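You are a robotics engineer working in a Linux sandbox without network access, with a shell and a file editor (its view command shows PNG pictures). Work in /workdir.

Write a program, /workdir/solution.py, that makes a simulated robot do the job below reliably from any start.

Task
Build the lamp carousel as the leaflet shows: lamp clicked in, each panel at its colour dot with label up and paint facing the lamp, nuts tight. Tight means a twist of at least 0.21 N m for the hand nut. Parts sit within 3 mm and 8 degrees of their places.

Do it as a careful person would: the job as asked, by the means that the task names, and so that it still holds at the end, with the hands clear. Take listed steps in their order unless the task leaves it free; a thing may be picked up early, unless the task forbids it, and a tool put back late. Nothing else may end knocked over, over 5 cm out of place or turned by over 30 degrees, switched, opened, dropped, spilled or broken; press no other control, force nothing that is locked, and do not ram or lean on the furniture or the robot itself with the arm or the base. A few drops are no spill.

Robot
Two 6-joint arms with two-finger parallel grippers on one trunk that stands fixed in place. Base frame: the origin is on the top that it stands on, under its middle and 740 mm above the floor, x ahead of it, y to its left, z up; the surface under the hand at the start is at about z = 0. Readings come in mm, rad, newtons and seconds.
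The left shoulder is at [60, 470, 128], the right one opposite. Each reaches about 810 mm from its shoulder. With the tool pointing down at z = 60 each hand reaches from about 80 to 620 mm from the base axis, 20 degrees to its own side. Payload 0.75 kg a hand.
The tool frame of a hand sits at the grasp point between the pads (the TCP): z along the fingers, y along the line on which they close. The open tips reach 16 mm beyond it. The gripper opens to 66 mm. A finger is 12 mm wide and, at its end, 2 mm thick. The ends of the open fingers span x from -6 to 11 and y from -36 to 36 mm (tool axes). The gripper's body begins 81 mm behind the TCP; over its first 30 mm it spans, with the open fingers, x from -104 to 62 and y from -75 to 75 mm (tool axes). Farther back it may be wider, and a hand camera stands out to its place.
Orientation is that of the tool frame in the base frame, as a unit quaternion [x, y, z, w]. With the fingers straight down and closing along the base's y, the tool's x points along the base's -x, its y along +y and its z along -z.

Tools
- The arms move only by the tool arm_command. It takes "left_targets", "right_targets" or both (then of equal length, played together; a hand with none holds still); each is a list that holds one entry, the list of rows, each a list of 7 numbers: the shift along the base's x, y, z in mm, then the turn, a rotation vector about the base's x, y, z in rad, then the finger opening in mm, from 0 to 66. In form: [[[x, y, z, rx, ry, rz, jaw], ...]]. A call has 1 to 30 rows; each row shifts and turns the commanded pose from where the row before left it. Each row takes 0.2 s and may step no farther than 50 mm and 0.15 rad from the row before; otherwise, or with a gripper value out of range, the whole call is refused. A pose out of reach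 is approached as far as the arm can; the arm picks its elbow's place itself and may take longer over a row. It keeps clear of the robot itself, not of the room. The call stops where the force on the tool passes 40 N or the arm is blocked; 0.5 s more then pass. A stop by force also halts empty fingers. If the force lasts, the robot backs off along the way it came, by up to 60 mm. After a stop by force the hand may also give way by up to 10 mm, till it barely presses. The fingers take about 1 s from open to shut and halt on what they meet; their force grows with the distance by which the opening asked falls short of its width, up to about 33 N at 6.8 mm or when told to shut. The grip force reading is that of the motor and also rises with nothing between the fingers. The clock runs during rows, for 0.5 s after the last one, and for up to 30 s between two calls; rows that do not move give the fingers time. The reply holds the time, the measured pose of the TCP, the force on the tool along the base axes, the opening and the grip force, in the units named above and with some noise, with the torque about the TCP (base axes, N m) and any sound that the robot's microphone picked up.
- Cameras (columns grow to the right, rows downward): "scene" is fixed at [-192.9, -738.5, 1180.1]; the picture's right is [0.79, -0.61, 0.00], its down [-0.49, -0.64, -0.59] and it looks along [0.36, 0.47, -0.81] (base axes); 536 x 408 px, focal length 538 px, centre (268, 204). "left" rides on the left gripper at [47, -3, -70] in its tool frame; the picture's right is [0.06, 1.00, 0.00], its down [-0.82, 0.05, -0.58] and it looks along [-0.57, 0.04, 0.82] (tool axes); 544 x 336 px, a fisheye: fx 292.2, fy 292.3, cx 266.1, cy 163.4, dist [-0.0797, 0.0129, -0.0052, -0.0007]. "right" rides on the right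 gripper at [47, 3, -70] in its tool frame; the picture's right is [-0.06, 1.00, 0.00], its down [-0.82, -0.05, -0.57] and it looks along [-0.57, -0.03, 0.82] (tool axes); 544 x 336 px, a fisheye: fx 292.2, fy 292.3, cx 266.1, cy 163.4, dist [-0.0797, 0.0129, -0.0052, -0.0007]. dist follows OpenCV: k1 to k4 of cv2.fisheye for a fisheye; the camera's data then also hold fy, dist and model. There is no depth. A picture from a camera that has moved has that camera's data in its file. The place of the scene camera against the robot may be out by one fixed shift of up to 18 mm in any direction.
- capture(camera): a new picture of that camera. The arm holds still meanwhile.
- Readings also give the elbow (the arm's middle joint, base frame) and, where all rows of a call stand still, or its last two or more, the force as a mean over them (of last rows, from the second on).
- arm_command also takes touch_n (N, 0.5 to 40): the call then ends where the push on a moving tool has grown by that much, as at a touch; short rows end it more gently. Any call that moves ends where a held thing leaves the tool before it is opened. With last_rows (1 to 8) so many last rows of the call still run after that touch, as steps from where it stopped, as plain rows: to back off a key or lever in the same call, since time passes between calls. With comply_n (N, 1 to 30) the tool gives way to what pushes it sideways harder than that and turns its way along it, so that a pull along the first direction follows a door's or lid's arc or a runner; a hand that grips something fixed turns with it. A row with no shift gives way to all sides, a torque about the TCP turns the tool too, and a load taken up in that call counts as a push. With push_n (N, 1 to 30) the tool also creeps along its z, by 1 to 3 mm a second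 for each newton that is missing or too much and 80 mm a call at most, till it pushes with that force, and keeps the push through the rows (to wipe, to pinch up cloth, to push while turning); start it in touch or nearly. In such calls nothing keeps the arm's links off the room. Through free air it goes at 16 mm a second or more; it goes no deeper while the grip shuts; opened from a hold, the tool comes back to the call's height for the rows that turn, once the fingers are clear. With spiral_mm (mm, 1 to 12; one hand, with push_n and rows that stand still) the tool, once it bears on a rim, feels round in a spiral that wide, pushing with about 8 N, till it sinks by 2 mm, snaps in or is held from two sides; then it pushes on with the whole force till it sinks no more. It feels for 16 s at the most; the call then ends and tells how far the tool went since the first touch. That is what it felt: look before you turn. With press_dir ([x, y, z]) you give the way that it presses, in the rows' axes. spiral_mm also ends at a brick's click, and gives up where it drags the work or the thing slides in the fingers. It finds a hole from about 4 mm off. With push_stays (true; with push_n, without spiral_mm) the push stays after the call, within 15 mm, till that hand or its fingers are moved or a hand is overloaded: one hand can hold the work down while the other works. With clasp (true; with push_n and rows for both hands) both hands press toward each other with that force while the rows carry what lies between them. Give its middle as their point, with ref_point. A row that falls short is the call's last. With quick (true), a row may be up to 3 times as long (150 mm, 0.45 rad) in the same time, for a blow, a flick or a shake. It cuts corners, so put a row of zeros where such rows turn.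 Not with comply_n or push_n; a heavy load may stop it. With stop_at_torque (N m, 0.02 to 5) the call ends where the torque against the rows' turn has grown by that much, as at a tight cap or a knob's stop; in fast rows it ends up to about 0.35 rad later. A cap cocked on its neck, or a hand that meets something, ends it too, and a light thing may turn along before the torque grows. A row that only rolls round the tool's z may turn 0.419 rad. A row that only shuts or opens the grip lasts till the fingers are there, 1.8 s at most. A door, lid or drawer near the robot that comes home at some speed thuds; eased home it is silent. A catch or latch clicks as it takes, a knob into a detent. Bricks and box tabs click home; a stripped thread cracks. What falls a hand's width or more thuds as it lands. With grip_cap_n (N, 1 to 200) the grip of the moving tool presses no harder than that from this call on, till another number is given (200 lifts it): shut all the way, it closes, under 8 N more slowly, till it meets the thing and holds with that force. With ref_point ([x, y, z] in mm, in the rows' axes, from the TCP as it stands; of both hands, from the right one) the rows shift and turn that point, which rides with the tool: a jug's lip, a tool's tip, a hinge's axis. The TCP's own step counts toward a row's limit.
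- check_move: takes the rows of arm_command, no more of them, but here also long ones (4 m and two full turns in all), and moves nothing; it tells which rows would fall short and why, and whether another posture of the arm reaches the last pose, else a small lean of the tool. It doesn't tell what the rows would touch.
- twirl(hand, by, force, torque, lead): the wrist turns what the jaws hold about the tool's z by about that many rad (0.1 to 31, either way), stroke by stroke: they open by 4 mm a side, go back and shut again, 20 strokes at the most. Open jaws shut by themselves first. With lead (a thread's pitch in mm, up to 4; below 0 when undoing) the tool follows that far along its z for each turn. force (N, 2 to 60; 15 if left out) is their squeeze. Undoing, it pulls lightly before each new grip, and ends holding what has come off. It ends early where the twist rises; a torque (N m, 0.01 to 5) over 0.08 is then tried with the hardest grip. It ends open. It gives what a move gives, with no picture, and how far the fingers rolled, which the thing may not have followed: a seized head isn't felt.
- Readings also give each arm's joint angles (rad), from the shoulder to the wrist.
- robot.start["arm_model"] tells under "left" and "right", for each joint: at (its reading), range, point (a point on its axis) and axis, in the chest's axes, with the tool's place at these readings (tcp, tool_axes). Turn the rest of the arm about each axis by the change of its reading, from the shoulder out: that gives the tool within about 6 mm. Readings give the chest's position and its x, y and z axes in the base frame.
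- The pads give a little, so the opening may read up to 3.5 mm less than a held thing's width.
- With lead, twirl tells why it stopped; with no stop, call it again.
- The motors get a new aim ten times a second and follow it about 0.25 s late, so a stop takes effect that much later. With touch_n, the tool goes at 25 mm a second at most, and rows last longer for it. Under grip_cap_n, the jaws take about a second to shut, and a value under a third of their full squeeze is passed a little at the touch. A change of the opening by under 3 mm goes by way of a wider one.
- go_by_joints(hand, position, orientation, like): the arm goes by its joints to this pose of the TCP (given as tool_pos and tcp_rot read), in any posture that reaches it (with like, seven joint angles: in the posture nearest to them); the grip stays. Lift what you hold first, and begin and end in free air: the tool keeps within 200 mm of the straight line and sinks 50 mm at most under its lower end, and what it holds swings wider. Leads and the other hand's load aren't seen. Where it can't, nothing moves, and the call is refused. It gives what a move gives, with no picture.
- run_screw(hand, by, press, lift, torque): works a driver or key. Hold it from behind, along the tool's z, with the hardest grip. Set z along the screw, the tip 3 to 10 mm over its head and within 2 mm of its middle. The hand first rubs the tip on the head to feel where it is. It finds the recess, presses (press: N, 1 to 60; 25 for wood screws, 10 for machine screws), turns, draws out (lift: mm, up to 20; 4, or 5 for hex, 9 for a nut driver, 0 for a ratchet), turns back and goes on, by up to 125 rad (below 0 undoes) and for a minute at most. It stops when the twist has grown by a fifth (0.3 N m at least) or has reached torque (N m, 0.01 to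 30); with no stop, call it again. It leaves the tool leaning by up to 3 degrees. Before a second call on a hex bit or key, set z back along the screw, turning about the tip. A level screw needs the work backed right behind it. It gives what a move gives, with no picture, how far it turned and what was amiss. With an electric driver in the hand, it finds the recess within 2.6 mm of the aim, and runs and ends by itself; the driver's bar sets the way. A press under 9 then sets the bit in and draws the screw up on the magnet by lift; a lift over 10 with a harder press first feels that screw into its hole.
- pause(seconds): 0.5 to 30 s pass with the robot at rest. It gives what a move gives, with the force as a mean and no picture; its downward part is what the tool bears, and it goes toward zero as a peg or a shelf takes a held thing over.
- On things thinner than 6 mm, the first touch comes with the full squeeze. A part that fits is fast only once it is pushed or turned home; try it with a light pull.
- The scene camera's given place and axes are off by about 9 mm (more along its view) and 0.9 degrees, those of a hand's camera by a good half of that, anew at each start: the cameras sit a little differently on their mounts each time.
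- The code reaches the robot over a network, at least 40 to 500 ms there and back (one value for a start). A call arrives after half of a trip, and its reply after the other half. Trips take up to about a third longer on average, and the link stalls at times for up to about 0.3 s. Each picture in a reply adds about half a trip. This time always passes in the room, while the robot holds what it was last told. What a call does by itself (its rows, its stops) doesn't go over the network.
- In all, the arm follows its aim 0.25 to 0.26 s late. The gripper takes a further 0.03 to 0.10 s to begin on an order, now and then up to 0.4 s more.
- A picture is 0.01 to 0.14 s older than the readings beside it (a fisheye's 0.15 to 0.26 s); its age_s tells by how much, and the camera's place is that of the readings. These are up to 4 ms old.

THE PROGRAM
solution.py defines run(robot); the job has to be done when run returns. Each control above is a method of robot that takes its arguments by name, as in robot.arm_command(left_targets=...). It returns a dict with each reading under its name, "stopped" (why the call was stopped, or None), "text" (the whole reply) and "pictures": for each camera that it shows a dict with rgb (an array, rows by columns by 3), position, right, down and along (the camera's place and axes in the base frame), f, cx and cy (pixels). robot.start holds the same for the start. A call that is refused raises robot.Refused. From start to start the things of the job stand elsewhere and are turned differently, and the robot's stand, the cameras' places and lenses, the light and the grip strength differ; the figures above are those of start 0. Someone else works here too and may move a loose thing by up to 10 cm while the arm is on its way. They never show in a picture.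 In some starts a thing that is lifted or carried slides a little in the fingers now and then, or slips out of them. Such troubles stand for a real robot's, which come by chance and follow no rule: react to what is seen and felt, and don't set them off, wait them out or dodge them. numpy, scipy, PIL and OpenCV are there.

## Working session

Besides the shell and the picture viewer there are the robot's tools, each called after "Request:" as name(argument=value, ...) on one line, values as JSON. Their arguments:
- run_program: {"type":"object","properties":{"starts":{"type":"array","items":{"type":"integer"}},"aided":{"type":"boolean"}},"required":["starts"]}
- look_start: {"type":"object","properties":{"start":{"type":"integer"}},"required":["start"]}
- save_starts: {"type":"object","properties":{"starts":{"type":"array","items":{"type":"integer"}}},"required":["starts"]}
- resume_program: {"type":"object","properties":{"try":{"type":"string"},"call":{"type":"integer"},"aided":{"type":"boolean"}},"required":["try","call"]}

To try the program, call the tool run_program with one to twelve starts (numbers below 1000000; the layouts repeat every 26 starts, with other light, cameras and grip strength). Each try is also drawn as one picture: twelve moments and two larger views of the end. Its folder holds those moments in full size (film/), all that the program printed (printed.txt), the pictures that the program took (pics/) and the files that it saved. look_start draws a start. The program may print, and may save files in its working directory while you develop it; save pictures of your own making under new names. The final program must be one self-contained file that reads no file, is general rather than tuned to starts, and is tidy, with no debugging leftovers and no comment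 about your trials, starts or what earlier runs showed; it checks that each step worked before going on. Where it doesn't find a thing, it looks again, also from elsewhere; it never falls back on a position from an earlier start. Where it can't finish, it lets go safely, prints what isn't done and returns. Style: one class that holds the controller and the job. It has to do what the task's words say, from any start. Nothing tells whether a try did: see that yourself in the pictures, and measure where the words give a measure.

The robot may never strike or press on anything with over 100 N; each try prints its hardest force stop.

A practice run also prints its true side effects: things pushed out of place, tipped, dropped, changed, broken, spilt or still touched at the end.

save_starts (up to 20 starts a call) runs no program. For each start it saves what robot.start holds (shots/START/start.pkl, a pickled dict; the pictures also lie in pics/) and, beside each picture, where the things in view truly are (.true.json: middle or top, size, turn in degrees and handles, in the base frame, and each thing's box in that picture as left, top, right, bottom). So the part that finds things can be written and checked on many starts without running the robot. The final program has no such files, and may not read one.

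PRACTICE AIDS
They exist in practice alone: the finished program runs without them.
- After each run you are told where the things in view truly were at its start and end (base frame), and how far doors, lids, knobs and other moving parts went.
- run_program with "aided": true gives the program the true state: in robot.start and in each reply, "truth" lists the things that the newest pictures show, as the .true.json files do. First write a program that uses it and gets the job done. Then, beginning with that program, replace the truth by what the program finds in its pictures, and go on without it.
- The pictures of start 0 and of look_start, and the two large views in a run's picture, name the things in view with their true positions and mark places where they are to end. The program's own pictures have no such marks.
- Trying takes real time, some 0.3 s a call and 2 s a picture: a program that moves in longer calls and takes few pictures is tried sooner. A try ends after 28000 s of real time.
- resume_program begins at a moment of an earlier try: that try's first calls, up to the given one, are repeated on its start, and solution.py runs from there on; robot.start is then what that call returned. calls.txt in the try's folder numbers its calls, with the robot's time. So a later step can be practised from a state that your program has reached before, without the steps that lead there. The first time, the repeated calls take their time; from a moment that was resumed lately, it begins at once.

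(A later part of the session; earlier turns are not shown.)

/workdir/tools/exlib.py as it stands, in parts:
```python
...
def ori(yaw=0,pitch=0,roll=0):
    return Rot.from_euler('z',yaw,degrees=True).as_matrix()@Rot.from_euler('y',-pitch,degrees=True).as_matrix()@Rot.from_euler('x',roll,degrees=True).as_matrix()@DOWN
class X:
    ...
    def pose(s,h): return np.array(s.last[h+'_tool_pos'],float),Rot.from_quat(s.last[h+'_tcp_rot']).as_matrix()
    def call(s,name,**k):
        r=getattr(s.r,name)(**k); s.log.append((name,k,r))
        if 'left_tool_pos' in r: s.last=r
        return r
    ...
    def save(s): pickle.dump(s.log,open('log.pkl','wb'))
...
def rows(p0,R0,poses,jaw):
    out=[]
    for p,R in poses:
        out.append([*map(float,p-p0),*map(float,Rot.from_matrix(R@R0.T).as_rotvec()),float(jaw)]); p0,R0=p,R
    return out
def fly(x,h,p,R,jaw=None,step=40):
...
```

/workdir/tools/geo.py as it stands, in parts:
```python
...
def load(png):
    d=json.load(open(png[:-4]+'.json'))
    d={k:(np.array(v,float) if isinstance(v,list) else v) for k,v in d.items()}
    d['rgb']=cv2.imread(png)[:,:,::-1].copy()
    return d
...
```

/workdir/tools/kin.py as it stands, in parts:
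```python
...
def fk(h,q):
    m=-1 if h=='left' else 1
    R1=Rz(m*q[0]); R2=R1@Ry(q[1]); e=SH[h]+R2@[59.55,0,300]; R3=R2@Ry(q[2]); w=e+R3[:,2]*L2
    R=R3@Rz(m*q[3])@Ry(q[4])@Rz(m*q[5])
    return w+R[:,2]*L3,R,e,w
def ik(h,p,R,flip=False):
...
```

View /workdir/tmp/m.png

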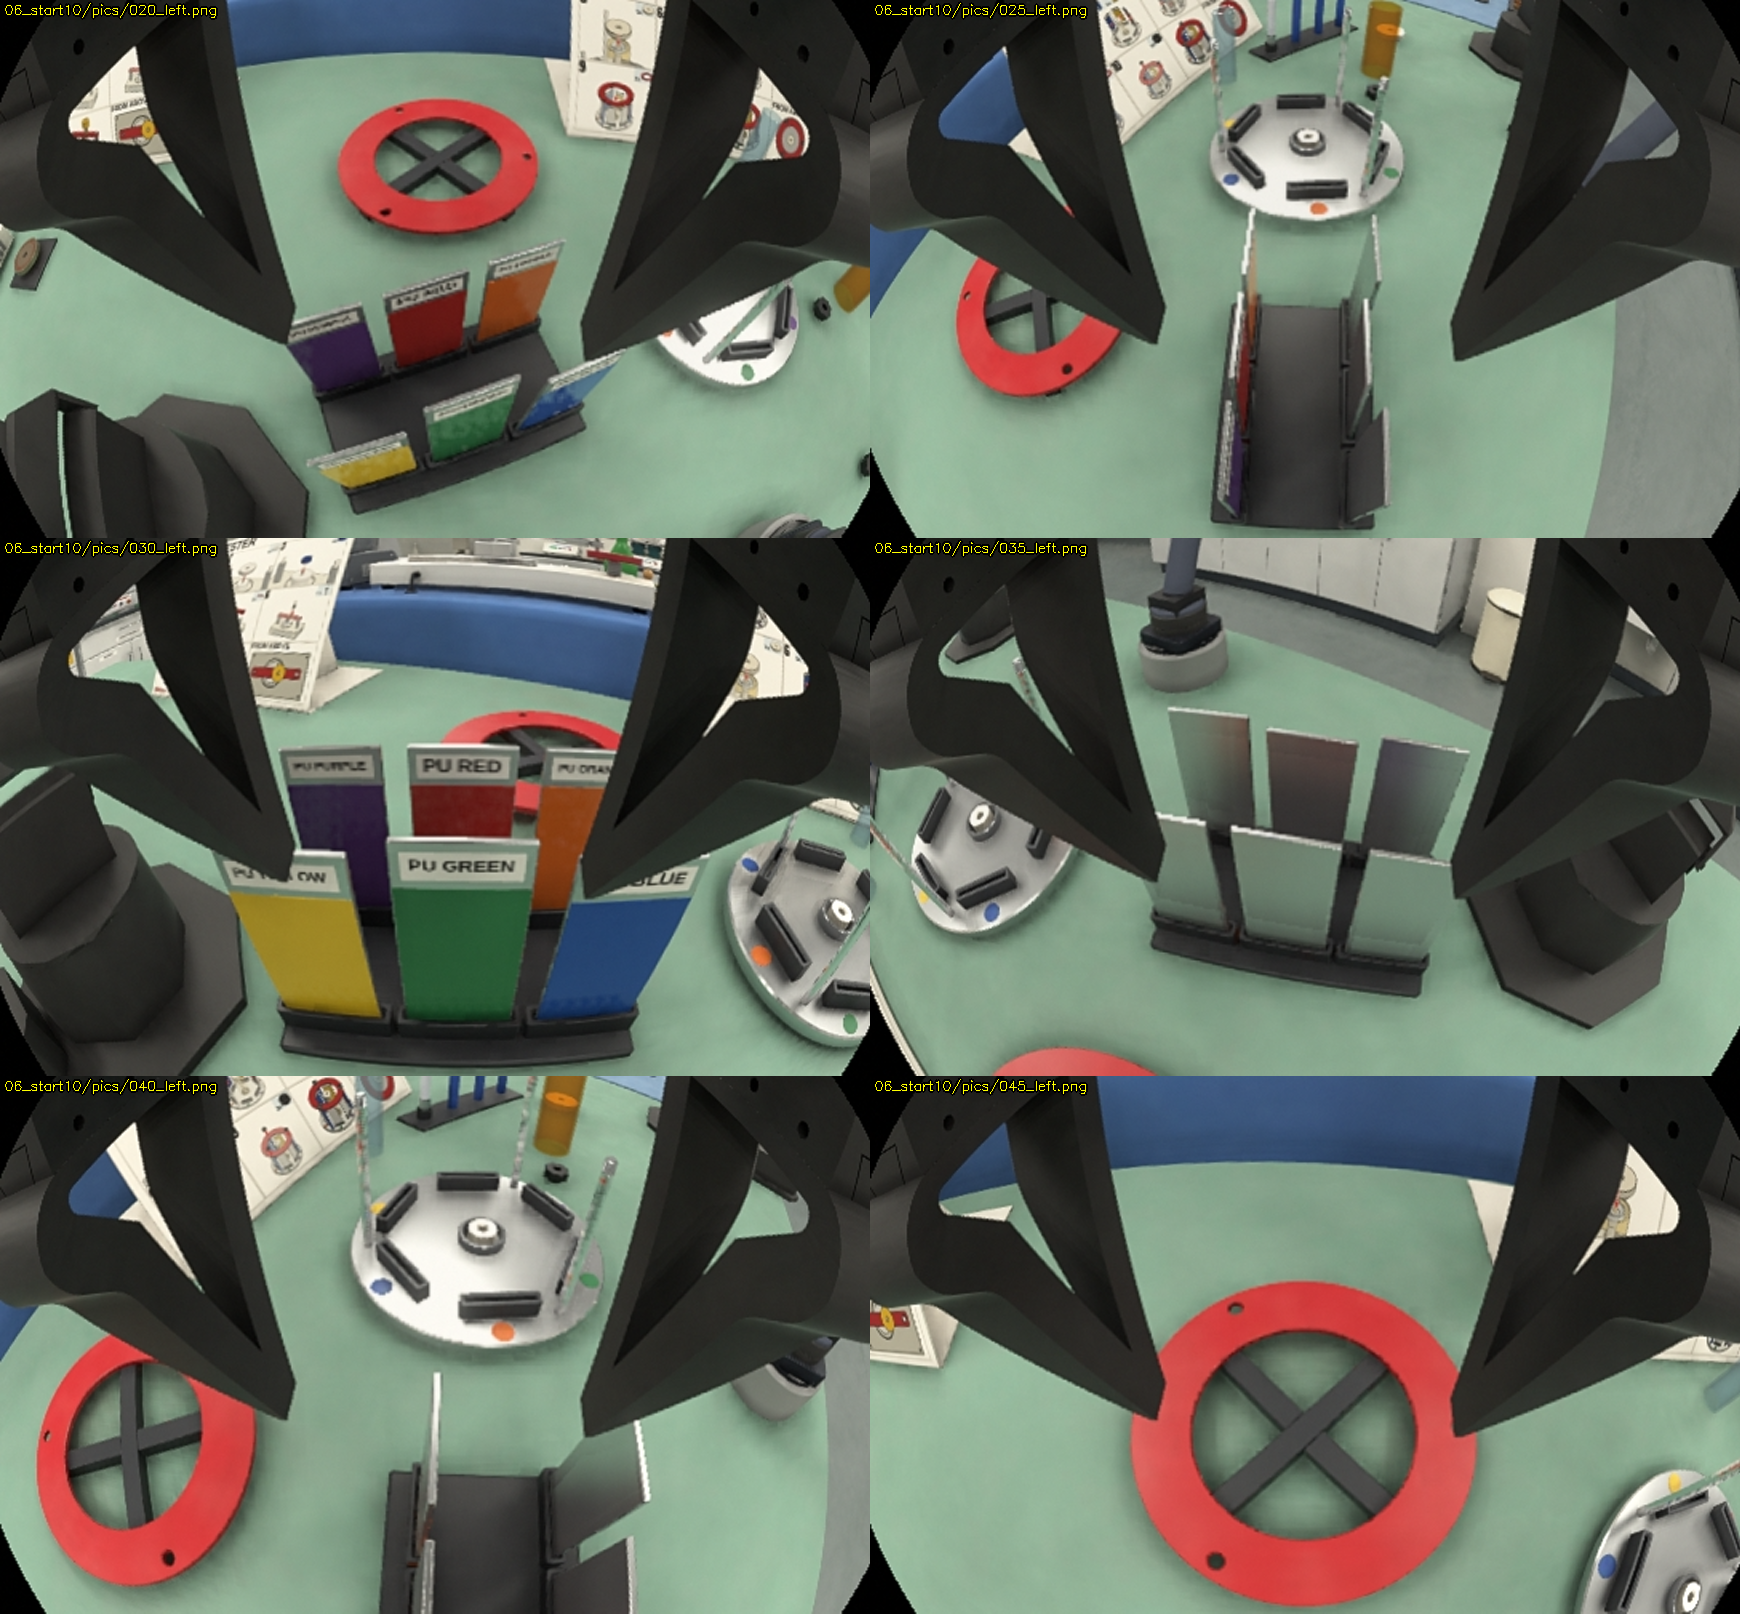

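```bash
cd /workdir && cat > tmp/a.py <<'E'
import sys; sys.path.insert(0,'tools')
from kin import *; import pickle
np.set_printoptions(precision=1,suppress=True,linewidth=200)
for st in (7,18):
    log=pickle.load(open(f'runs/007_start{st}/log.pkl','rb')); s=pickle.load(open(f'shots/{st}/start.pkl','rb'))
    h='right'; p=np.array(s[h+'_tool_pos']); R=Rot.from_quat(s[h+'_tcp_rot']).as_matrix(); prev=None; n=0
    for name,k,r in log:
        if name!='arm_command' or h+'_targets' not in k: continue
        for row in k[h+'_targets'][0]: p=p+row[:3]; R=Rot.from_rotvec(row[3:6]).as_matrix()@R
        qc=ik(h,p,R)[0]; q=np.delete(r[h+'_joint angles'],2)
        if prev is not None and (st==7 or n>40): print(len(k[h+'_targets'][0]),'dcmd',np.round(1e3*(qc-prev[0])).astype(int),'dq',np.round(1e3*(q-prev[1])).astype(int),'lag',np.round(1e3*(qc-q)).astype(int),r[h+'_contact_force'])
        prev=qc,q; n+=1
    print()
print(r['text']); print({k:v for k,v in s['pictures']['left'].items() if k!='rgb'})
E
python3 tmp/a.py | cut -c1-170 | head -90
```

```text
1 dcmd [-40 -40 -40 -40 -40 -40] dq [-40 -47 -15 -35 -42 -44] lag [ -4  -2  -7  -5 -10  -2] [0.1, 0.2, -1.1]
1 dcmd [8 8 8 8 8 8] dq [ 0  0 -2  5  3 -2] lag [ 4  6  3 -2 -5  8] [0.3, -1.4, -0.5]
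1 dcmd [8 8 8 8 8 8] dq [5 1 3 7 4 6] lag [ 7 13  8 -1 -1 10] [0.1, -0.5, 1.5]
1 dcmd [8 8 8 8 8 8] dq [14  6 14  0  5 14] lag [ 1 15  2  7  2  4] [1.1, -0.3, 1.4]
1 dcmd [8 8 8 8 8 8] dq [ 5 12  4 14 14  5] lag [ 4 11  6  1 -4  7] [0.0, -0.4, 1.3]
1 dcmd [8 8 8 8 8 8] dq [13  7  9  4  5 12] lag [-1 12  5  5 -1  3] [1.1, -0.7, 0.5]
1 dcmd [8 8 8 8 8 8] dq [ 1 10  5 12 11  4] lag [ 6 10  8  1 -4  7] [1.0, -0.9, 1.8]
1 dcmd [8 8 8 8 8 8] dq [13  6 14  3  3 12] lag [ 1 12  2  6  1  3] [1.1, 0.6, 1.6]
1 dcmd [8 8 8 8 8 8] dq [ 5 10  5 11 13  5] lag [ 4 10  5  3 -4  6] [-0.3, -0.1, 0.9]
1 dcmd [8 8 8 8 8 8] dq [ 5  5  7 12  7  5] lag [ 7 13  6 -1 -3  9] [0.2, 0.1, 1.1]
1 dcmd [8 8 8 8 8 8] dq [12  9  7  4  7 12] lag [ 3 12  7  3 -2  5] [0.4, -0.8, 1.1]
1 dcmd [-8 -8 -8 -8 -8 -8] dq [ 0  4  0 -6 -2  2] lag [-5  0 -1  1 -8 -5] [0.3, 1.1, -0.4]
1 dcmd [-8 -8 -8 -8 -8 -8] dq [-10  -4   0  -3 -11  -9] lag [-3 -4 -9 -4 -5 -4] [-0.2, 1.0, -1.6]
1 dcmd [-8 -8 -8 -8 -8 -8] dq [ -6 -14  -5 -11  -8  -5] lag [ -5   2 -12  -1  -5  -7] [0.2, 0.8, -2.0]
1 dcmd [-8 -8 -8 -8 -8 -8] dq [-6 -5 -9 -5 -7 -8] lag [ -7  -1 -11  -4  -6  -7] [-0.3, 0.6, -2.4]
1 dcmd [-8 -8 -8 -8 -8 -8] dq [ -7  -7  -9 -10  -9  -7] lag [ -8  -2 -10  -2  -5  -8] [-0.3, 1.2, -2.2]
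1 dcmd [-8 -8 -8 -8 -8 -8] dq [ -9  -7  -8 -11  -7  -9] lag [ -7  -3 -10   1  -6  -7] [0.7, 0.0, -2.4]
1 dcmd [-8 -8 -8 -8 -8 -8] dq [-11 -12  -4  -3 -12 -11] lag [ -4   1 -14  -4  -2  -4] [0.7, -0.1, -1.7]
1 dcmd [-8 -8 -8 -8 -8 -8] dq [-10  -2 -14  -9  -6 -12] lag [-2 -5 -8 -3 -4  0] [-0.4, 0.3, -1.2]
1 dcmd [-8 -8 -8 -8 -8 -8] dq [ -2 -12  -5 -10  -8  -2] lag [ -8  -1 -11  -1  -4  -6] [0.3, 1.1, -1.1]
1 dcmd [-8 -8 -8 -8 -8 -8] dq [-10  -4 -11  -7  -4 -10] lag [-6 -5 -8 -2 -8 -4] [0.9, 0.4, -0.1]
1 dcmd [40 40 40 40 40 40] dq [31 21 25 36 32 30] lag [ 3 14  7  2  0  6] [-0.2, -0.1, 1.3]
1 dcmd [0 0 0 0 0 0] dq [4 5 7 0 7 3] lag [-1  9  0  2 -7  3] [-0.6, -0.4, -0.8]
1 dcmd [0 0 0 0 0 0] dq [ 0  0  0 -1 -2  0] lag [-1  9  0  3 -5  3] [-0.3, -1.0, -0.2]
1 dcmd [0 0 0 0 0 0] dq [ 0  0  0  3 -2  0] lag [-1  9  0  0 -3  3] [0.1, 0.9, 1.6]
1 dcmd [0 0 0 0 0 0] dq [ 0  0  0 -3  2  0] lag [-1  9  0  3 -5  3] [0.0, -0.7, 1.1]
15 dcmd [ 991  226 -100 -172 -583 2583] dq [ 994  250 -119 -177 -539 2581] lag [ -5 -15  19   8 -49   5] [-0.6, -3.3, -0.8]
9 dcmd [-153  611 -750  303  678 -790] dq [-144  600 -735  288  649 -775] lag [-13  -5   4  22 -20 -10] [-2.6, -4.5, -1.4]
2 dcmd [  21 -217  147  -10 -183   -3] dq [  10 -186  121   -5 -171   -3] lag [ -3 -36  29  18 -32 -10] [2.3, 4.4, 2.7]
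6 dcmd [ -29  190 -107   45  184 -544] dq [ -17  160  -82   42  166 -541] lag [-14  -6   4  21 -14 -13] [-2.3, -4.3, -1.5]
5 dcmd [  -9 -331  377   72 -287 -426] dq [ -13 -312  361   73 -285 -417] lag [-10 -25  20  20 -16 -21] [0.3, 4.6, 1.2]
5 dcmd [ -58   63 -128  -24  183 -479] dq [ -59   33  -99  -12  168 -489] lag [ -9   5  -8   8  -1 -11] [-2.2, -3.5, -2.8]
3 dcmd [ 155 -329  503  -98 -345 -121] dq [ 148 -314  488  -96 -341 -120] lag [ -2  -9   7   6  -5 -12] [1.2, 2.9, 1.1]
5 dcmd [  83  149 -114 -178  106 -287] dq [  79  127  -94 -169  103 -288] lag [  2  12 -13  -3  -3 -11] [-0.4, -3.0, -1.5]
6 dcmd [-158 -109   96   77 -119 -841] dq [-157  -84   77   83 -115 -854] lag [  1 -12   6  -9  -7   2] [0.7, 3.3, 0.8]
4 dcmd [ -64   90 -142   89   78 -420] dq [ -68   74 -131   93   84 -424] lag [  5   4  -5 -13 -12   6] [-1.7, -2.3, -1.2]
3 dcmd [ -60   13  -26  -89   61 -296] dq [ -60   17  -30  -82   68 -297] lag [  5   0  -2 -20 -19   6] [-1.3, -2.7, -1.7]
3 dcmd [ -82  200 -313   65  220 -257] dq [ -82  208 -319   59  225 -253] lag [  5  -7   4 -14 -24   2] [-2.2, -3.4, -0.7]
7 dcmd [ 384 -236  440 -406 -445    7] dq [ 381 -217  415 -387 -433  -17] lag [  8 -26  30 -32 -36  26] [0.2, 4.0, 0.5]
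8 dcmd [ -298   357  -666   366   326 -1108] dq [ -288   357  -670   331   337 -1074] lag [ -2 -26  34   3 -47  -8] [-2.3, -3.4, -1.8]
3 dcmd [ 168 -211  370 -157 -260   36] dq [ 160 -187  349 -143 -248   13] lag [  6 -50  55 -11 -59  15] [1.5, 5.1, 1.3]
5 dcmd [ 186  451 -625 -149  396 -285] dq [ 191  438 -625 -160  398 -274] lag [  0 -37  56   0 -61   4] [-1.5, -6.2, -2.6]
30 dcmd [-918 -913 1046  258  -49 3001] dq [-917 -951 1103  260 -108 2995] lag [-1  1 -2 -2 -2 10] [1.3, 1.6, 1.0]
3 dcmd [-159   -5   -8    7   38  230] dq [-160   -9    2    7   37  228] lag [  1   5 -12  -2   0  12] [1.4, 0.0, 0.3]

5 dcmd [  81  409 -588 -208  335 -309] dq [  80  393 -569 -204  325 -311] lag [  6 -14   7  -3 -33  -7] [-1.3, -3.7, -1.3]
6 dcmd [ 395  225 -309 -458  356  -84] dq [ 405  228 -316 -457  354  -93] lag [ -4 -17  14  -5 -31   2] [-0.4, -5.1, -2.8]
30 dcmd [-870 -920 1064  501 -136 2932] dq [-879 -935 1086  501 -173 2915] lag [ 4 -2 -8 -5  6 19] [2.3, 0.9, 1.7]
5 dcmd [-259   -8   -4   45   75  361] dq [-255  -16    5   38   72  361] lag [  1   7 -17   2   9  19] [1.3, 0.5, -0.4]

time_s: 120.0
left_tool_pos: [297.2, 379.2, 256.7]
left_tcp_rot: [0.0, 1.0, -0.01, -0.003]
left_contact_force: [-0.4, -0.6, 0.2]
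left_torque: [-0.03, -0.03, 0.01]
left_width: 65.4
left_gripper_force: 0.0
left_joint angles: [0.349, -0.344, 0.0, 1.827, 0.021, 1.658, 0.351]
left_elbow: [19.0, 484.4, 432.0]
right_tool_pos: [298.4, -381.3, 246.2]
right_tcp_rot: [-0.008, 1.0, -0.001, -0.001]
right_contact_force: [1.3, 0.5, -0.4]
right_torque: [0.03, -0.03, 0.0]
right_width: 66.0
right_gripper_force: 0.0
right_joint angles: [0.358, -0.344, 0.0, 1.862, -0.002, 1.625, 0.34]
right_elbow: [16.4, -486.0, 431.5]
right joints allow a turn about the tool's z of: [2.618, -3.316]
chest position: [0.1, -0.1, 128.0]
chest axes: [[1.0, 0.0, 0.0], [0.0, 1.0, 0.0], [0.0, 0.0, 1.0]]
{'position': array([241.7,  -8.8, 283.9]), 'right': array([-0.1,  1. ,  0. ]), 'down': array([0.8, 0. , 0.6]), 'along': array([ 0.6,  0. , -0.8]), 'f': 292.2, 'cx': 266.1
```

```bash
cd /workdir && cat > tmp/a.py <<'E'
import sys; sys.path.insert(0,'tools')
from kin import *; import pickle
np.set_printoptions(precision=1,suppress=True,linewidth=200)
for st in (7,):
    log=pickle.load(open(f'runs/007_start{st}/log.pkl','rb')); s=pickle.load(open(f'shots/{st}/start.pkl','rb'))
    h='right'; p=np.array(s[h+'_tool_pos']); R=Rot.from_quat(s[h+'_tcp_rot']).as_matrix(); prev=None; n=0
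    for name,k,r in log:
        if name!='arm_command' or h+'_targets' not in k: continue
        for row in k[h+'_targets'][0]: p=p+row[:3]; R=Rot.from_rotvec(row[3:6]).as_matrix()@R
        q=np.delete(r[h+'_joint angles'],2); f=fk(h,q); Rm=Rot.from_quat(r[h+'_tcp_rot']).as_matrix()
        print(np.array(r[h+'_tool_pos']),'fk-read',f[0]-r[h+'_tool_pos'],1e3*Rot.from_matrix(f[1]@Rm.T).as_rotvec(),'cmd-read',p-r[h+'_tool_pos'],1e3*Rot.from_matrix(R@Rm.T).as_rotvec(),r[h+'_width'],r['time_s']); n+=1
        if n>27: break
np.set_printoptions(precision=6)
print({k:v for k,v in s['pictures']['left'].items() if k!='rgb'})
E
python3 tmp/a.py | cut -c1-400
```

```text
[ 301.6 -378.4  253. ] fk-read [-0.2  0.1  0. ] [ 0.8 -0.8  2. ] cmd-read [-1.6 -1.6 -3. ] [ 2. -4.  4.] 65.9 3.6
[ 311.6 -393.1  270.6] fk-read [-0.1 -0.1 -0.2] [0.7 1.5 1.1] cmd-read [ 3.2 -1.2  2.9] [  1.8 -18.4  -1.2] 65.9 4.4
[ 311.4 -392.5  271.3] fk-read [-0.5  0.2 -0.3] [-1.   2.1  1.4] cmd-read [ 0.6  1.2 -2.7] [-3.3  4.9 -2.7] 65.9 5.2
[ 309.2 -390.   269.2] fk-read [-0.2 -0.1  0.4] [-0.4 -0.1  1. ] cmd-read [-0.   1.6 -5.4] [-6.9 18.2 -2.1] 65.9 5.9
[ 305.5 -387.2  263.6] fk-read [ 0.1 -0.2  0. ] [-1.3 -0.4 -0.9] cmd-read [ 0.7  1.7 -4.5] [-0.8 19.5 -3.1] 65.9 6.7
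[ 302.4 -383.9  259.2] fk-read [ 0.1 -0.3 -0.1] [-2.1  0.5  0.3] cmd-read [ 0.8  1.2 -4.7] [-5.2 12.7 -2.6] 65.9 7.5
[ 299.4 -381.4  254.6] fk-read [ 0.1  0.5 -0.1] [0.8 1.6 1.6] cmd-read [ 0.6  1.4 -4.6] [-0. 18. -2.] 65.9 8.3
[ 296.8 -379.1  250.6] fk-read [ 0.   0.  -0.1] [-1.1  2.2  1.5] cmd-read [-0.1  1.7 -5. ] [-5.1 15.3  0.5] 65.9 9.1
[ 293.2 -376.3  245.2] fk-read [-0.1 -0.1 -0.4] [1.1 0.8 0.6] cmd-read [ 0.2  1.5 -3.9] [ 1.3 16.5 -1.2] 65.9 9.8
[ 289.8 -373.9  241.3] fk-read [-0.1 -0.1 -0.3] [-1.1  2.8  1.3] cmd-read [ 0.1  1.6 -4.2] [-2.7 13.8 -0.7] 65.9 10.6
[ 286.9 -371.5  237.9] fk-read [-0.6 -0.   0.1] [ 0.5  0.9 -0.1] cmd-read [-0.5  1.6 -4.8] [-7.1 14.9 -2.2] 65.9 11.4
[ 283.1 -368.8  233.8] fk-read [-0.   0.   0.1] [ 0.4 -0.4  2. ] cmd-read [-0.3  1.3 -4.7] [-3.8 16.  -0.1] 65.9 12.3
[ 284.6 -369.3  233. ] fk-read [-0.3 -0.2 -0.1] [-2.   3.2  1.7] cmd-read [ 1.8 -0.6  0.1] [ 3.1 -5.1  1.4] 65.9 13.0
[ 287.5 -371.6  233.7] fk-read [-0.3 -0.1 -0.1] [-0.1  0.3  0.3] cmd-read [ 2.4 -0.7  3.4] [  3.4 -18.3   1.1] 65.9 13.8
[ 289.9 -374.4  238.3] fk-read [-0.4 -0.3  0.1] [0.2 1.1 0.9] cmd-read [ 3.5 -0.4  3. ] [  5.4 -13.5   2.8] 65.9 14.6
[ 293.2 -376.1  242.4] fk-read [-0.3  0.1 -0.3] [-0.3  1.9  0.7] cmd-read [ 3.5 -1.3  3.2] [  2.9 -16.7   0.4] 65.9 15.4
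[ 296.8 -378.6  246.5] fk-read [-0.1  0.  -0. ] [ 1.6 -1.   2.1] cmd-read [ 3.2 -1.4  3.5] [  6. -18.   2.] 65.9 16.1
[ 300.2 -382.2  250.6] fk-read [-0.   0.1  0. ] [ 1.2 -1.4  1.4] cmd-read [ 3.  -0.5  3.9] [  8.7 -19.3   1.6] 65.9 17.0
[ 303.2 -384.6  255.1] fk-read [-0.4 -0.1 -0.1] [-0.2  1.3  1.2] cmd-read [ 3.  -0.9  4. ] [  1.1 -14.6   0.9] 65.9 17.8
[ 307.  -388.2  259.7] fk-read [0.4 0.5 0.2] [ 0.1 -0.5  2.5] cmd-read [ 2.2 -0.2  4.1] [  3.  -17.9   0.3] 65.9 18.6
[ 309.3 -389.7  264.6] fk-read [-0.3 -0.2  0.1] [0.8 2.7 1.7] cmd-read [ 2.7 -1.6  4. ] [  4.6 -13.1  -0.3] 65.9 19.4
[ 312.6 -393.   269.5] fk-read [-0.4 -0.  -0.1] [1.4 0.5 1. ] cmd-read [ 2.2 -1.3  4. ] [  5.8 -20.4  -1. ] 65.9 20.1
[ 299.9 -380.9  255.3] fk-read [ 0.  -0.3  0.3] [-0.7 -0.   0.8] cmd-read [ 0.1  0.9 -5.3] [-6. 20. -2.] 65.9 21.0
[ 298.  -380.9  252.3] fk-read [-0.3 -0.1 -0.1] [-1.3  1.8 -0.1] cmd-read [ 2.   0.9 -2.3] [-0.  4. -4.] 44.5 64.6
[ 298.4 -381.2  252.3] fk-read [-0.3  0.2 -0.1] [ 0.5  1.6 -0.2] cmd-read [ 1.6  1.2 -2.3] [ 2.  6. -4.] 20.0 65.9
[ 298.5 -380.4  252.2] fk-read [-0.2  0.1  0. ] [-0.   2.8  0. ] cmd-read [ 1.5  0.4 -2.2] [-2.  8. -4.] 0.0 67.3
[ 298.3 -381.   251.9] fk-read [-0.2 -0.   0.3] [ 0.5 -0.4 -0.2] cmd-read [ 1.7  1.  -1.9] [ 2.  4. -4.] 65.8 69.0
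[178.6 -76.6 234.6] fk-read [ 0.7  0.2 -0.2] [-0.2 -0.2 -0.2] cmd-read [1.2 3.5 2.7] [46.3  0.  -1.2] 65.8 72.8
{'position': array([240.4,  13.4, 285.6]), 'right': array([-0.0506,  0.9985,  0.0215]), 'down': array([0.8235, 0.0296, 0.5665]), 'along': array([ 0.5649,  0.0464, -0.8238]), 'f': 292.2, 'cx': 266.1, 'cy': 163.4, 'fy': 292.3, 'dist': array([-0.0797,  0.0129, -0.0052, -0.0007]), 'model': 'fisheye', 'age_s': 0.22}
```

```bash
cd /workdir && cat > tmp/job.py <<'E'
def run(robot):
    x=X(robot); h='right'; rng=np.random.default_rng(1); rec=[]
    p=np.array([280,-30,260.]); R=ori(63,20)
    def q(): return np.delete(x.last[h+'_joint angles'],2)
    def note(tag): rec.append((tag,x.cmd[h],q(),x.pose(h),x.last['time_s'],x.last[h+'_contact_force']))
    fly(x,'left',[300,400,260],ori(0,0))
    fly(x,h,p,R); note('fly')
    quat=[float(v) for v in Rot.from_matrix(R).as_quat()]
    r=x.call('go_by_joints',hand=h,position=[float(v) for v in p],orientation=quat); note('gbj'); print(r['text'][:200])
    for i in range(12): x.call('pause',seconds=0.5); note('pause')
    q0=ik(h,p,R)[0]
    def jmove(qs,tag):
        ps=[fk(h,a)[:2] for a in qs]
        x.call('arm_command',right_targets=[rows(*x.cmd[h],ps,66)]); x.cmd[h]=ps[-1]; note(tag)
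    for i in range(4): jmove([q0],'zero')
    for k in range(16):
        a=q0+rng.normal(size=6)*0.03; b=ik(h,*x.cmd[h])[0]; n=(1,3,8,3)[k%4]
        jmove([b+(a-b)*(i+1)/n for i in range(n)],'mv%d'%n); x.call('pause',seconds=0.5); note('pause')
    w=np.array([4.5,8,6,3,2,4])*1e-3
    for k in range(8):
        a=q0+rng.normal(size=6)*0.03
        jmove([a]+[a+w*s*(-1)**(i//2) for i,s in enumerate(np.repeat(np.linspace(2.2,0.6,6),2))]+[a],'dither'); x.call('pause',seconds=0.5); note('pause')
    for s in(1,-1):
        for k in range(14):
            jmove([ik(h,*x.cmd[h])[0]+s*0.002],'small%d'%s)
    pickle.dump(rec,open('rec.pkl','wb')); x.save()
E
cat tools/kin.py tools/exlib.py tmp/job.py > solution.py
```

```text
(no output)
```

Request:
run_program(starts=[10,18], aided=true)

```text
start 10: the program crashed; ended at 67 s after 52 calls; force stops 0; side effects: none; picture: runs/009_start10/film.png
truly, at the start (base frame, mm): carousel base middle [285.0, 0.0, 77.0], turned -90.0 degrees; red exposure panel middle [210.0, 282.0, 68.0], turned -68.0 degrees; yellow exposure panel middle [116.0, 311.0, 68.0], turned -68.0 degrees; blue exposure panel middle [162.0, 196.0, 68.0], turned -68.0 degrees; orange exposure panel middle [233.0, 225.0, 68.0], turned -68.0 degrees; green exposure panel middle [143.0, 255.0, 68.0], turned -68.0 degrees; purple exposure panel middle [186.0, 339.0, 68.0], turned -68.0 degrees; narrow filter tube middle [458.0, -107.0, 57.0], turned -32.0 degrees; wide filter tube middle [278.0, -231.0, 57.0], turned 157.0 degrees; filter lid middle [297.0, -370.0, 9.0], turned -53.0 degrees; spacer tube middle [423.0, -257.0, 67.0], turned -111.0 degrees; spacer tube middle [404.0, -306.0, 67.0], turned -111.0 degrees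; spacer tube middle [386.0, -354.0, 67.0], turned -111.0 degrees; top ring middle [435.0, 285.0, 17.0], turned -89.0 degrees; xenon lamp middle [441.0, -208.0, 69.0], turned -111.0 degrees; hand nut middle [257.0, -155.0, 8.0], turned -57.0 degrees
truly, at the end (base frame, mm): carousel base middle [285.0, 0.0, 77.0], turned -90.0 degrees; red exposure panel middle [210.0, 282.0, 68.0], turned -68.0 degrees; yellow exposure panel middle [116.0, 311.0, 68.0], turned -68.0 degrees; blue exposure panel middle [162.0, 196.0, 68.0], turned -68.0 degrees; orange exposure panel middle [233.0, 225.0, 68.0], turned -68.0 degrees; green exposure panel middle [143.0, 255.0, 68.0], turned -68.0 degrees; purple exposure panel middle [186.0, 339.0, 68.0], turned -68.0 degrees; narrow filter tube middle [458.0, -107.0, 57.0], turned -32.0 degrees; wide filter tube middle [278.0, -231.0, 57.0], turned 157.0 degrees; filter lid middle [297.0, -370.0, 9.0], turned -53.0 degrees; spacer tube middle [423.0, -257.0, 67.0], turned -111.0 degrees; spacer tube middle [404.0, -306.0, 67.0], turned -111.0 degrees; spacer tube middle [386.0, -354.0, 67.0], turned -111.0 degrees; top ring middle [435.0, 285.0, 17.0], turned -89.0 degrees; xenon lamp middle [441.0, -208.0, 69.0], turned -111.0 degrees; hand nut middle [257.0, -155.0, 8.0], turned -57.0 degrees
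time_s: 6.7
left_tool_pos: [301.6, 398.4, 268.4]
left_tcp_rot: [0.001, 1.0, -0.007, -0.003]
left_contact_force: [2.5, -0.8, 1.0]
left_torque: [0.01, -0.06, 0.06]
left_width: 66.0
left_gripper_force: 0
Traceback (most recent call last):
  File "solution.py", line 108, in run
    jmove([a]+[a+w*s*(-1)**(i//2) for i,s in enumerate(np.repeat(np.linspace(2.2,0.6,6),2))]+[a],'dither'); x.call('pause',seconds=0.5); note('pause')
    ~~~~~^^^^^^^^^^^^^^^^^^^^^^^^^^^^^^^^^^^^^^^^^^^^^^^^^^^^^^^^^^^^^^^^^^^^^^^^^^^^^^^^^^^^^^^^^^^^^^^^^
  File "solution.py", line 100, in jmove
    x.call('arm_command',right_targets=[rows(*x.cmd[h],ps,66)]); x.cmd[h]=ps[-1]; note(tag)
    ~~~~~~^^^^^^^^^^^^^^^^^^^^^^^^^^^^^^^^^^^^^^^^^^^^^^^^^^^^^
  File "solution.py", line 35, in call
    r=getattr(s.r,name)(**k); s.log.append((name,k,r))
Refused: row 1 steps farther than a row can; nothing moved

start 18: the program crashed; ended at 66 s after 52 calls; force stops 0; side effects: none; picture: runs/009_start18/film.png
truly, at the start (base frame, mm): carousel base middle [281.0, -7.0, 77.0], turned -87.0 degrees; red exposure panel middle [275.0, 272.0, 68.0], turned -101.0 degrees; yellow exposure panel middle [212.0, 348.0, 68.0], turned -101.0 degrees; blue exposure panel middle [189.0, 226.0, 68.0], turned -101.0 degrees; orange exposure panel middle [263.0, 211.0, 68.0], turned -101.0 degrees; green exposure panel middle [204.0, 286.0, 68.0], turned -101.0 degrees; purple exposure panel middle [287.0, 333.0, 68.0], turned -101.0 degrees; narrow filter tube middle [259.0, -168.0, 57.0], turned -73.0 degrees; wide filter tube middle [140.0, -353.0, 57.0], turned -88.0 degrees; filter lid middle [442.0, -331.0, 9.0], turned -163.0 degrees; spacer tube middle [348.0, -234.0, 67.0], turned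 -84.0 degrees; spacer tube middle [353.0, -286.0, 67.0], turned -84.0 degrees; spacer tube middle [358.0, -338.0, 67.0], turned -84.0 degrees; top ring middle [477.0, 280.0, 17.0], turned -89.0 degrees; xenon lamp middle [343.0, -183.0, 69.0], turned -84.0 degrees; hand nut middle [94.0, -187.0, 8.0], turned 69.0 degrees
truly, at the end (base frame, mm): carousel base middle [281.0, -7.0, 77.0], turned -87.0 degrees; red exposure panel middle [275.0, 272.0, 68.0], turned -101.0 degrees; yellow exposure panel middle [212.0, 348.0, 68.0], turned -101.0 degrees; blue exposure panel middle [189.0, 226.0, 68.0], turned -101.0 degrees; orange exposure panel middle [263.0, 211.0, 68.0], turned -101.0 degrees; green exposure panel middle [204.0, 286.0, 68.0], turned -101.0 degrees; purple exposure panel middle [287.0, 333.0, 68.0], turned -101.0 degrees; narrow filter tube middle [259.0, -168.0, 57.0], turned -73.0 degrees; wide filter tube middle [140.0, -353.0, 57.0], turned -88.0 degrees; filter lid middle [442.0, -331.0, 9.0], turned -163.0 degrees; spacer tube middle [348.0, -234.0, 67.0], turned -84.0 degrees; spacer tube middle [353.0, -286.0, 67.0], turned -84.0 degrees; spacer tube middle [358.0, -338.0, 67.0], turned -84.0 degrees; top ring middle [477.0, 280.0, 17.0], turned -89.0 degrees; xenon lamp middle [343.0, -183.0, 69.0], turned -84.0 degrees; hand nut middle [94.0, -187.0, 8.0], turned 69.0 degrees
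time_s: 6.7
left_tool_pos: [299.3, 400.4, 268.2]
left_tcp_rot: [0.0, 1.0, -0.009, -0.003]
left_contact_force: [1.5, -1.4, 1.1]
left_torque: [0.02, 0.05, 0.05]
left_width: 66.1
left_gripper_force: 0.1

Traceback (most recent call last):
  File "solution.py", line 108, in run
    jmove([a]+[a+w*s*(-1)**(i//2) for i,s in enumerate(np.repeat(np.linspace(2.2,0.6,6),2))]+[a],'dither'); x.call('pause',seconds=0.5); note('pause')
    ~~~~~^^^^^^^^^^^^^^^^^^^^^^^^^^^^^^^^^^^^^^^^^^^^^^^^^^^^^^^^^^^^^^^^^^^^^^^^^^^^^^^^^^^^^^^^^^^^^^^^^
  File "solution.py", line 100, in jmove
    x.call('arm_command',right_targets=[rows(*x.cmd[h],ps,66)]); x.cmd[h]=ps[-1]; note(tag)
    ~~~~~~^^^^^^^^^^^^^^^^^^^^^^^^^^^^^^^^^^^^^^^^^^^^^^^^^^^^^
  File "solution.py", line 35, in call
    r=getattr(s.r,name)(**k); s.log.append((name,k,r))
Refused: row 1 steps farther than a row can; nothing moved
```

```bash
cd /workdir && cat > tmp/job.py <<'E'
def run(robot):
    x=X(robot); rec=[]
    try: job(x,rec)
    except Exception as e: print('EXC',repr(e))
    pickle.dump(rec,open('rec.pkl','wb')); x.save()
def job(x,rec):
    h='right'; rng=np.random.default_rng(1)
    p=np.array([280,-30,260.]); R=ori(63,20)
    def q(): return np.delete(x.last[h+'_joint angles'],2)
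    def note(tag): rec.append((tag,x.cmd[h],q(),x.pose(h),x.last['time_s'],x.last[h+'_contact_force']))
    fly(x,'left',[300,400,260],ori(0,0))
    fly(x,h,p,R); note('fly')
    quat=[float(v) for v in Rot.from_matrix(R).as_quat()]
    r=x.call('go_by_joints',hand=h,position=[float(v) for v in p],orientation=quat); note('gbj')
    for i in range(12): x.call('pause',seconds=0.5); note('pause')
    q0=ik(h,p,R)[0]
    def jmove(qs,tag):
        ps=[fk(h,a)[:2] for a in qs]
        x.call('arm_command',right_targets=[rows(*x.cmd[h],ps,66)]); x.cmd[h]=ps[-1]; note(tag)
    for i in range(4): jmove([q0],'zero')
    for k in range(16):
        a=q0+rng.uniform(-1,1,size=6)*0.02; b=ik(h,*x.cmd[h])[0]; n=(1,3,8,3)[k%4]
        jmove([b+(a-b)*(i+1)/n for i in range(n)],'mv%d'%n); x.call('pause',seconds=0.5); note('pause')
    w=np.array([4.5,8,6,3,2,4])*1e-3
    for k in range(8):
        a=q0+rng.uniform(-1,1,size=6)*0.02
        jmove([a]+[a+w*s*(-1)**(i//2) for i,s in enumerate(np.repeat(np.linspace(2.2,0.6,6),2))]+[a],'dither'); x.call('pause',seconds=0.5); note('pause')
    for s in(1,-1):
        for k in range(14):
            jmove([ik(h,*x.cmd[h])[0]+s*0.002],'small%d'%s)
E
cat tools/kin.py tools/exlib.py tmp/job.py > solution.py
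```

```text
(no output)
```

Request:
run_program(starts=[10], aided=true)

```text
start 10: the program ran to its end; ended at 130 s after 95 calls; force stops 0; side effects: none; picture: runs/010_start10/film.png
truly, at the start (base frame, mm): carousel base middle [285.0, 0.0, 77.0], turned -90.0 degrees; red exposure panel middle [210.0, 282.0, 68.0], turned -68.0 degrees; yellow exposure panel middle [116.0, 311.0, 68.0], turned -68.0 degrees; blue exposure panel middle [162.0, 196.0, 68.0], turned -68.0 degrees; orange exposure panel middle [233.0, 225.0, 68.0], turned -68.0 degrees; green exposure panel middle [143.0, 255.0, 68.0], turned -68.0 degrees; purple exposure panel middle [186.0, 339.0, 68.0], turned -68.0 degrees; narrow filter tube middle [458.0, -107.0, 57.0], turned -32.0 degrees; wide filter tube middle [278.0, -231.0, 57.0], turned 157.0 degrees; filter lid middle [297.0, -370.0, 9.0], turned -53.0 degrees; spacer tube middle [423.0, -257.0, 67.0], turned -111.0 degrees; spacer tube middle [404.0, -306.0, 67.0], turned -111.0 degrees; spacer tube middle [386.0, -354.0, 67.0], turned -111.0 degrees; top ring middle [435.0, 285.0, 17.0], turned -89.0 degrees; xenon lamp middle [441.0, -208.0, 69.0], turned -111.0 degrees; hand nut middle [257.0, -155.0, 8.0], turned -57.0 degrees
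truly, at the end (base frame, mm): carousel base middle [285.0, 0.0, 77.0], turned -90.0 degrees; red exposure panel middle [210.0, 282.0, 68.0], turned -68.0 degrees; yellow exposure panel middle [116.0, 311.0, 68.0], turned -68.0 degrees; blue exposure panel middle [162.0, 196.0, 68.0], turned -68.0 degrees; orange exposure panel middle [233.0, 225.0, 68.0], turned -68.0 degrees; green exposure panel middle [143.0, 255.0, 68.0], turned -68.0 degrees; purple exposure panel middle [186.0, 339.0, 68.0], turned -68.0 degrees; narrow filter tube middle [458.0, -107.0, 57.0], turned -32.0 degrees; wide filter tube middle [278.0, -231.0, 57.0], turned 157.0 degrees; filter lid middle [297.0, -370.0, 9.0], turned -53.0 degrees; spacer tube middle [423.0, -257.0, 67.0], turned -111.0 degrees; spacer tube middle [404.0, -306.0, 67.0], turned -111.0 degrees; spacer tube middle [386.0, -354.0, 67.0], turned -111.0 degrees; top ring middle [435.0, 285.0, 17.0], turned -89.0 degrees; xenon lamp middle [441.0, -208.0, 69.0], turned -111.0 degrees; hand nut middle [257.0, -155.0, 8.0], turned -57.0 degrees
```

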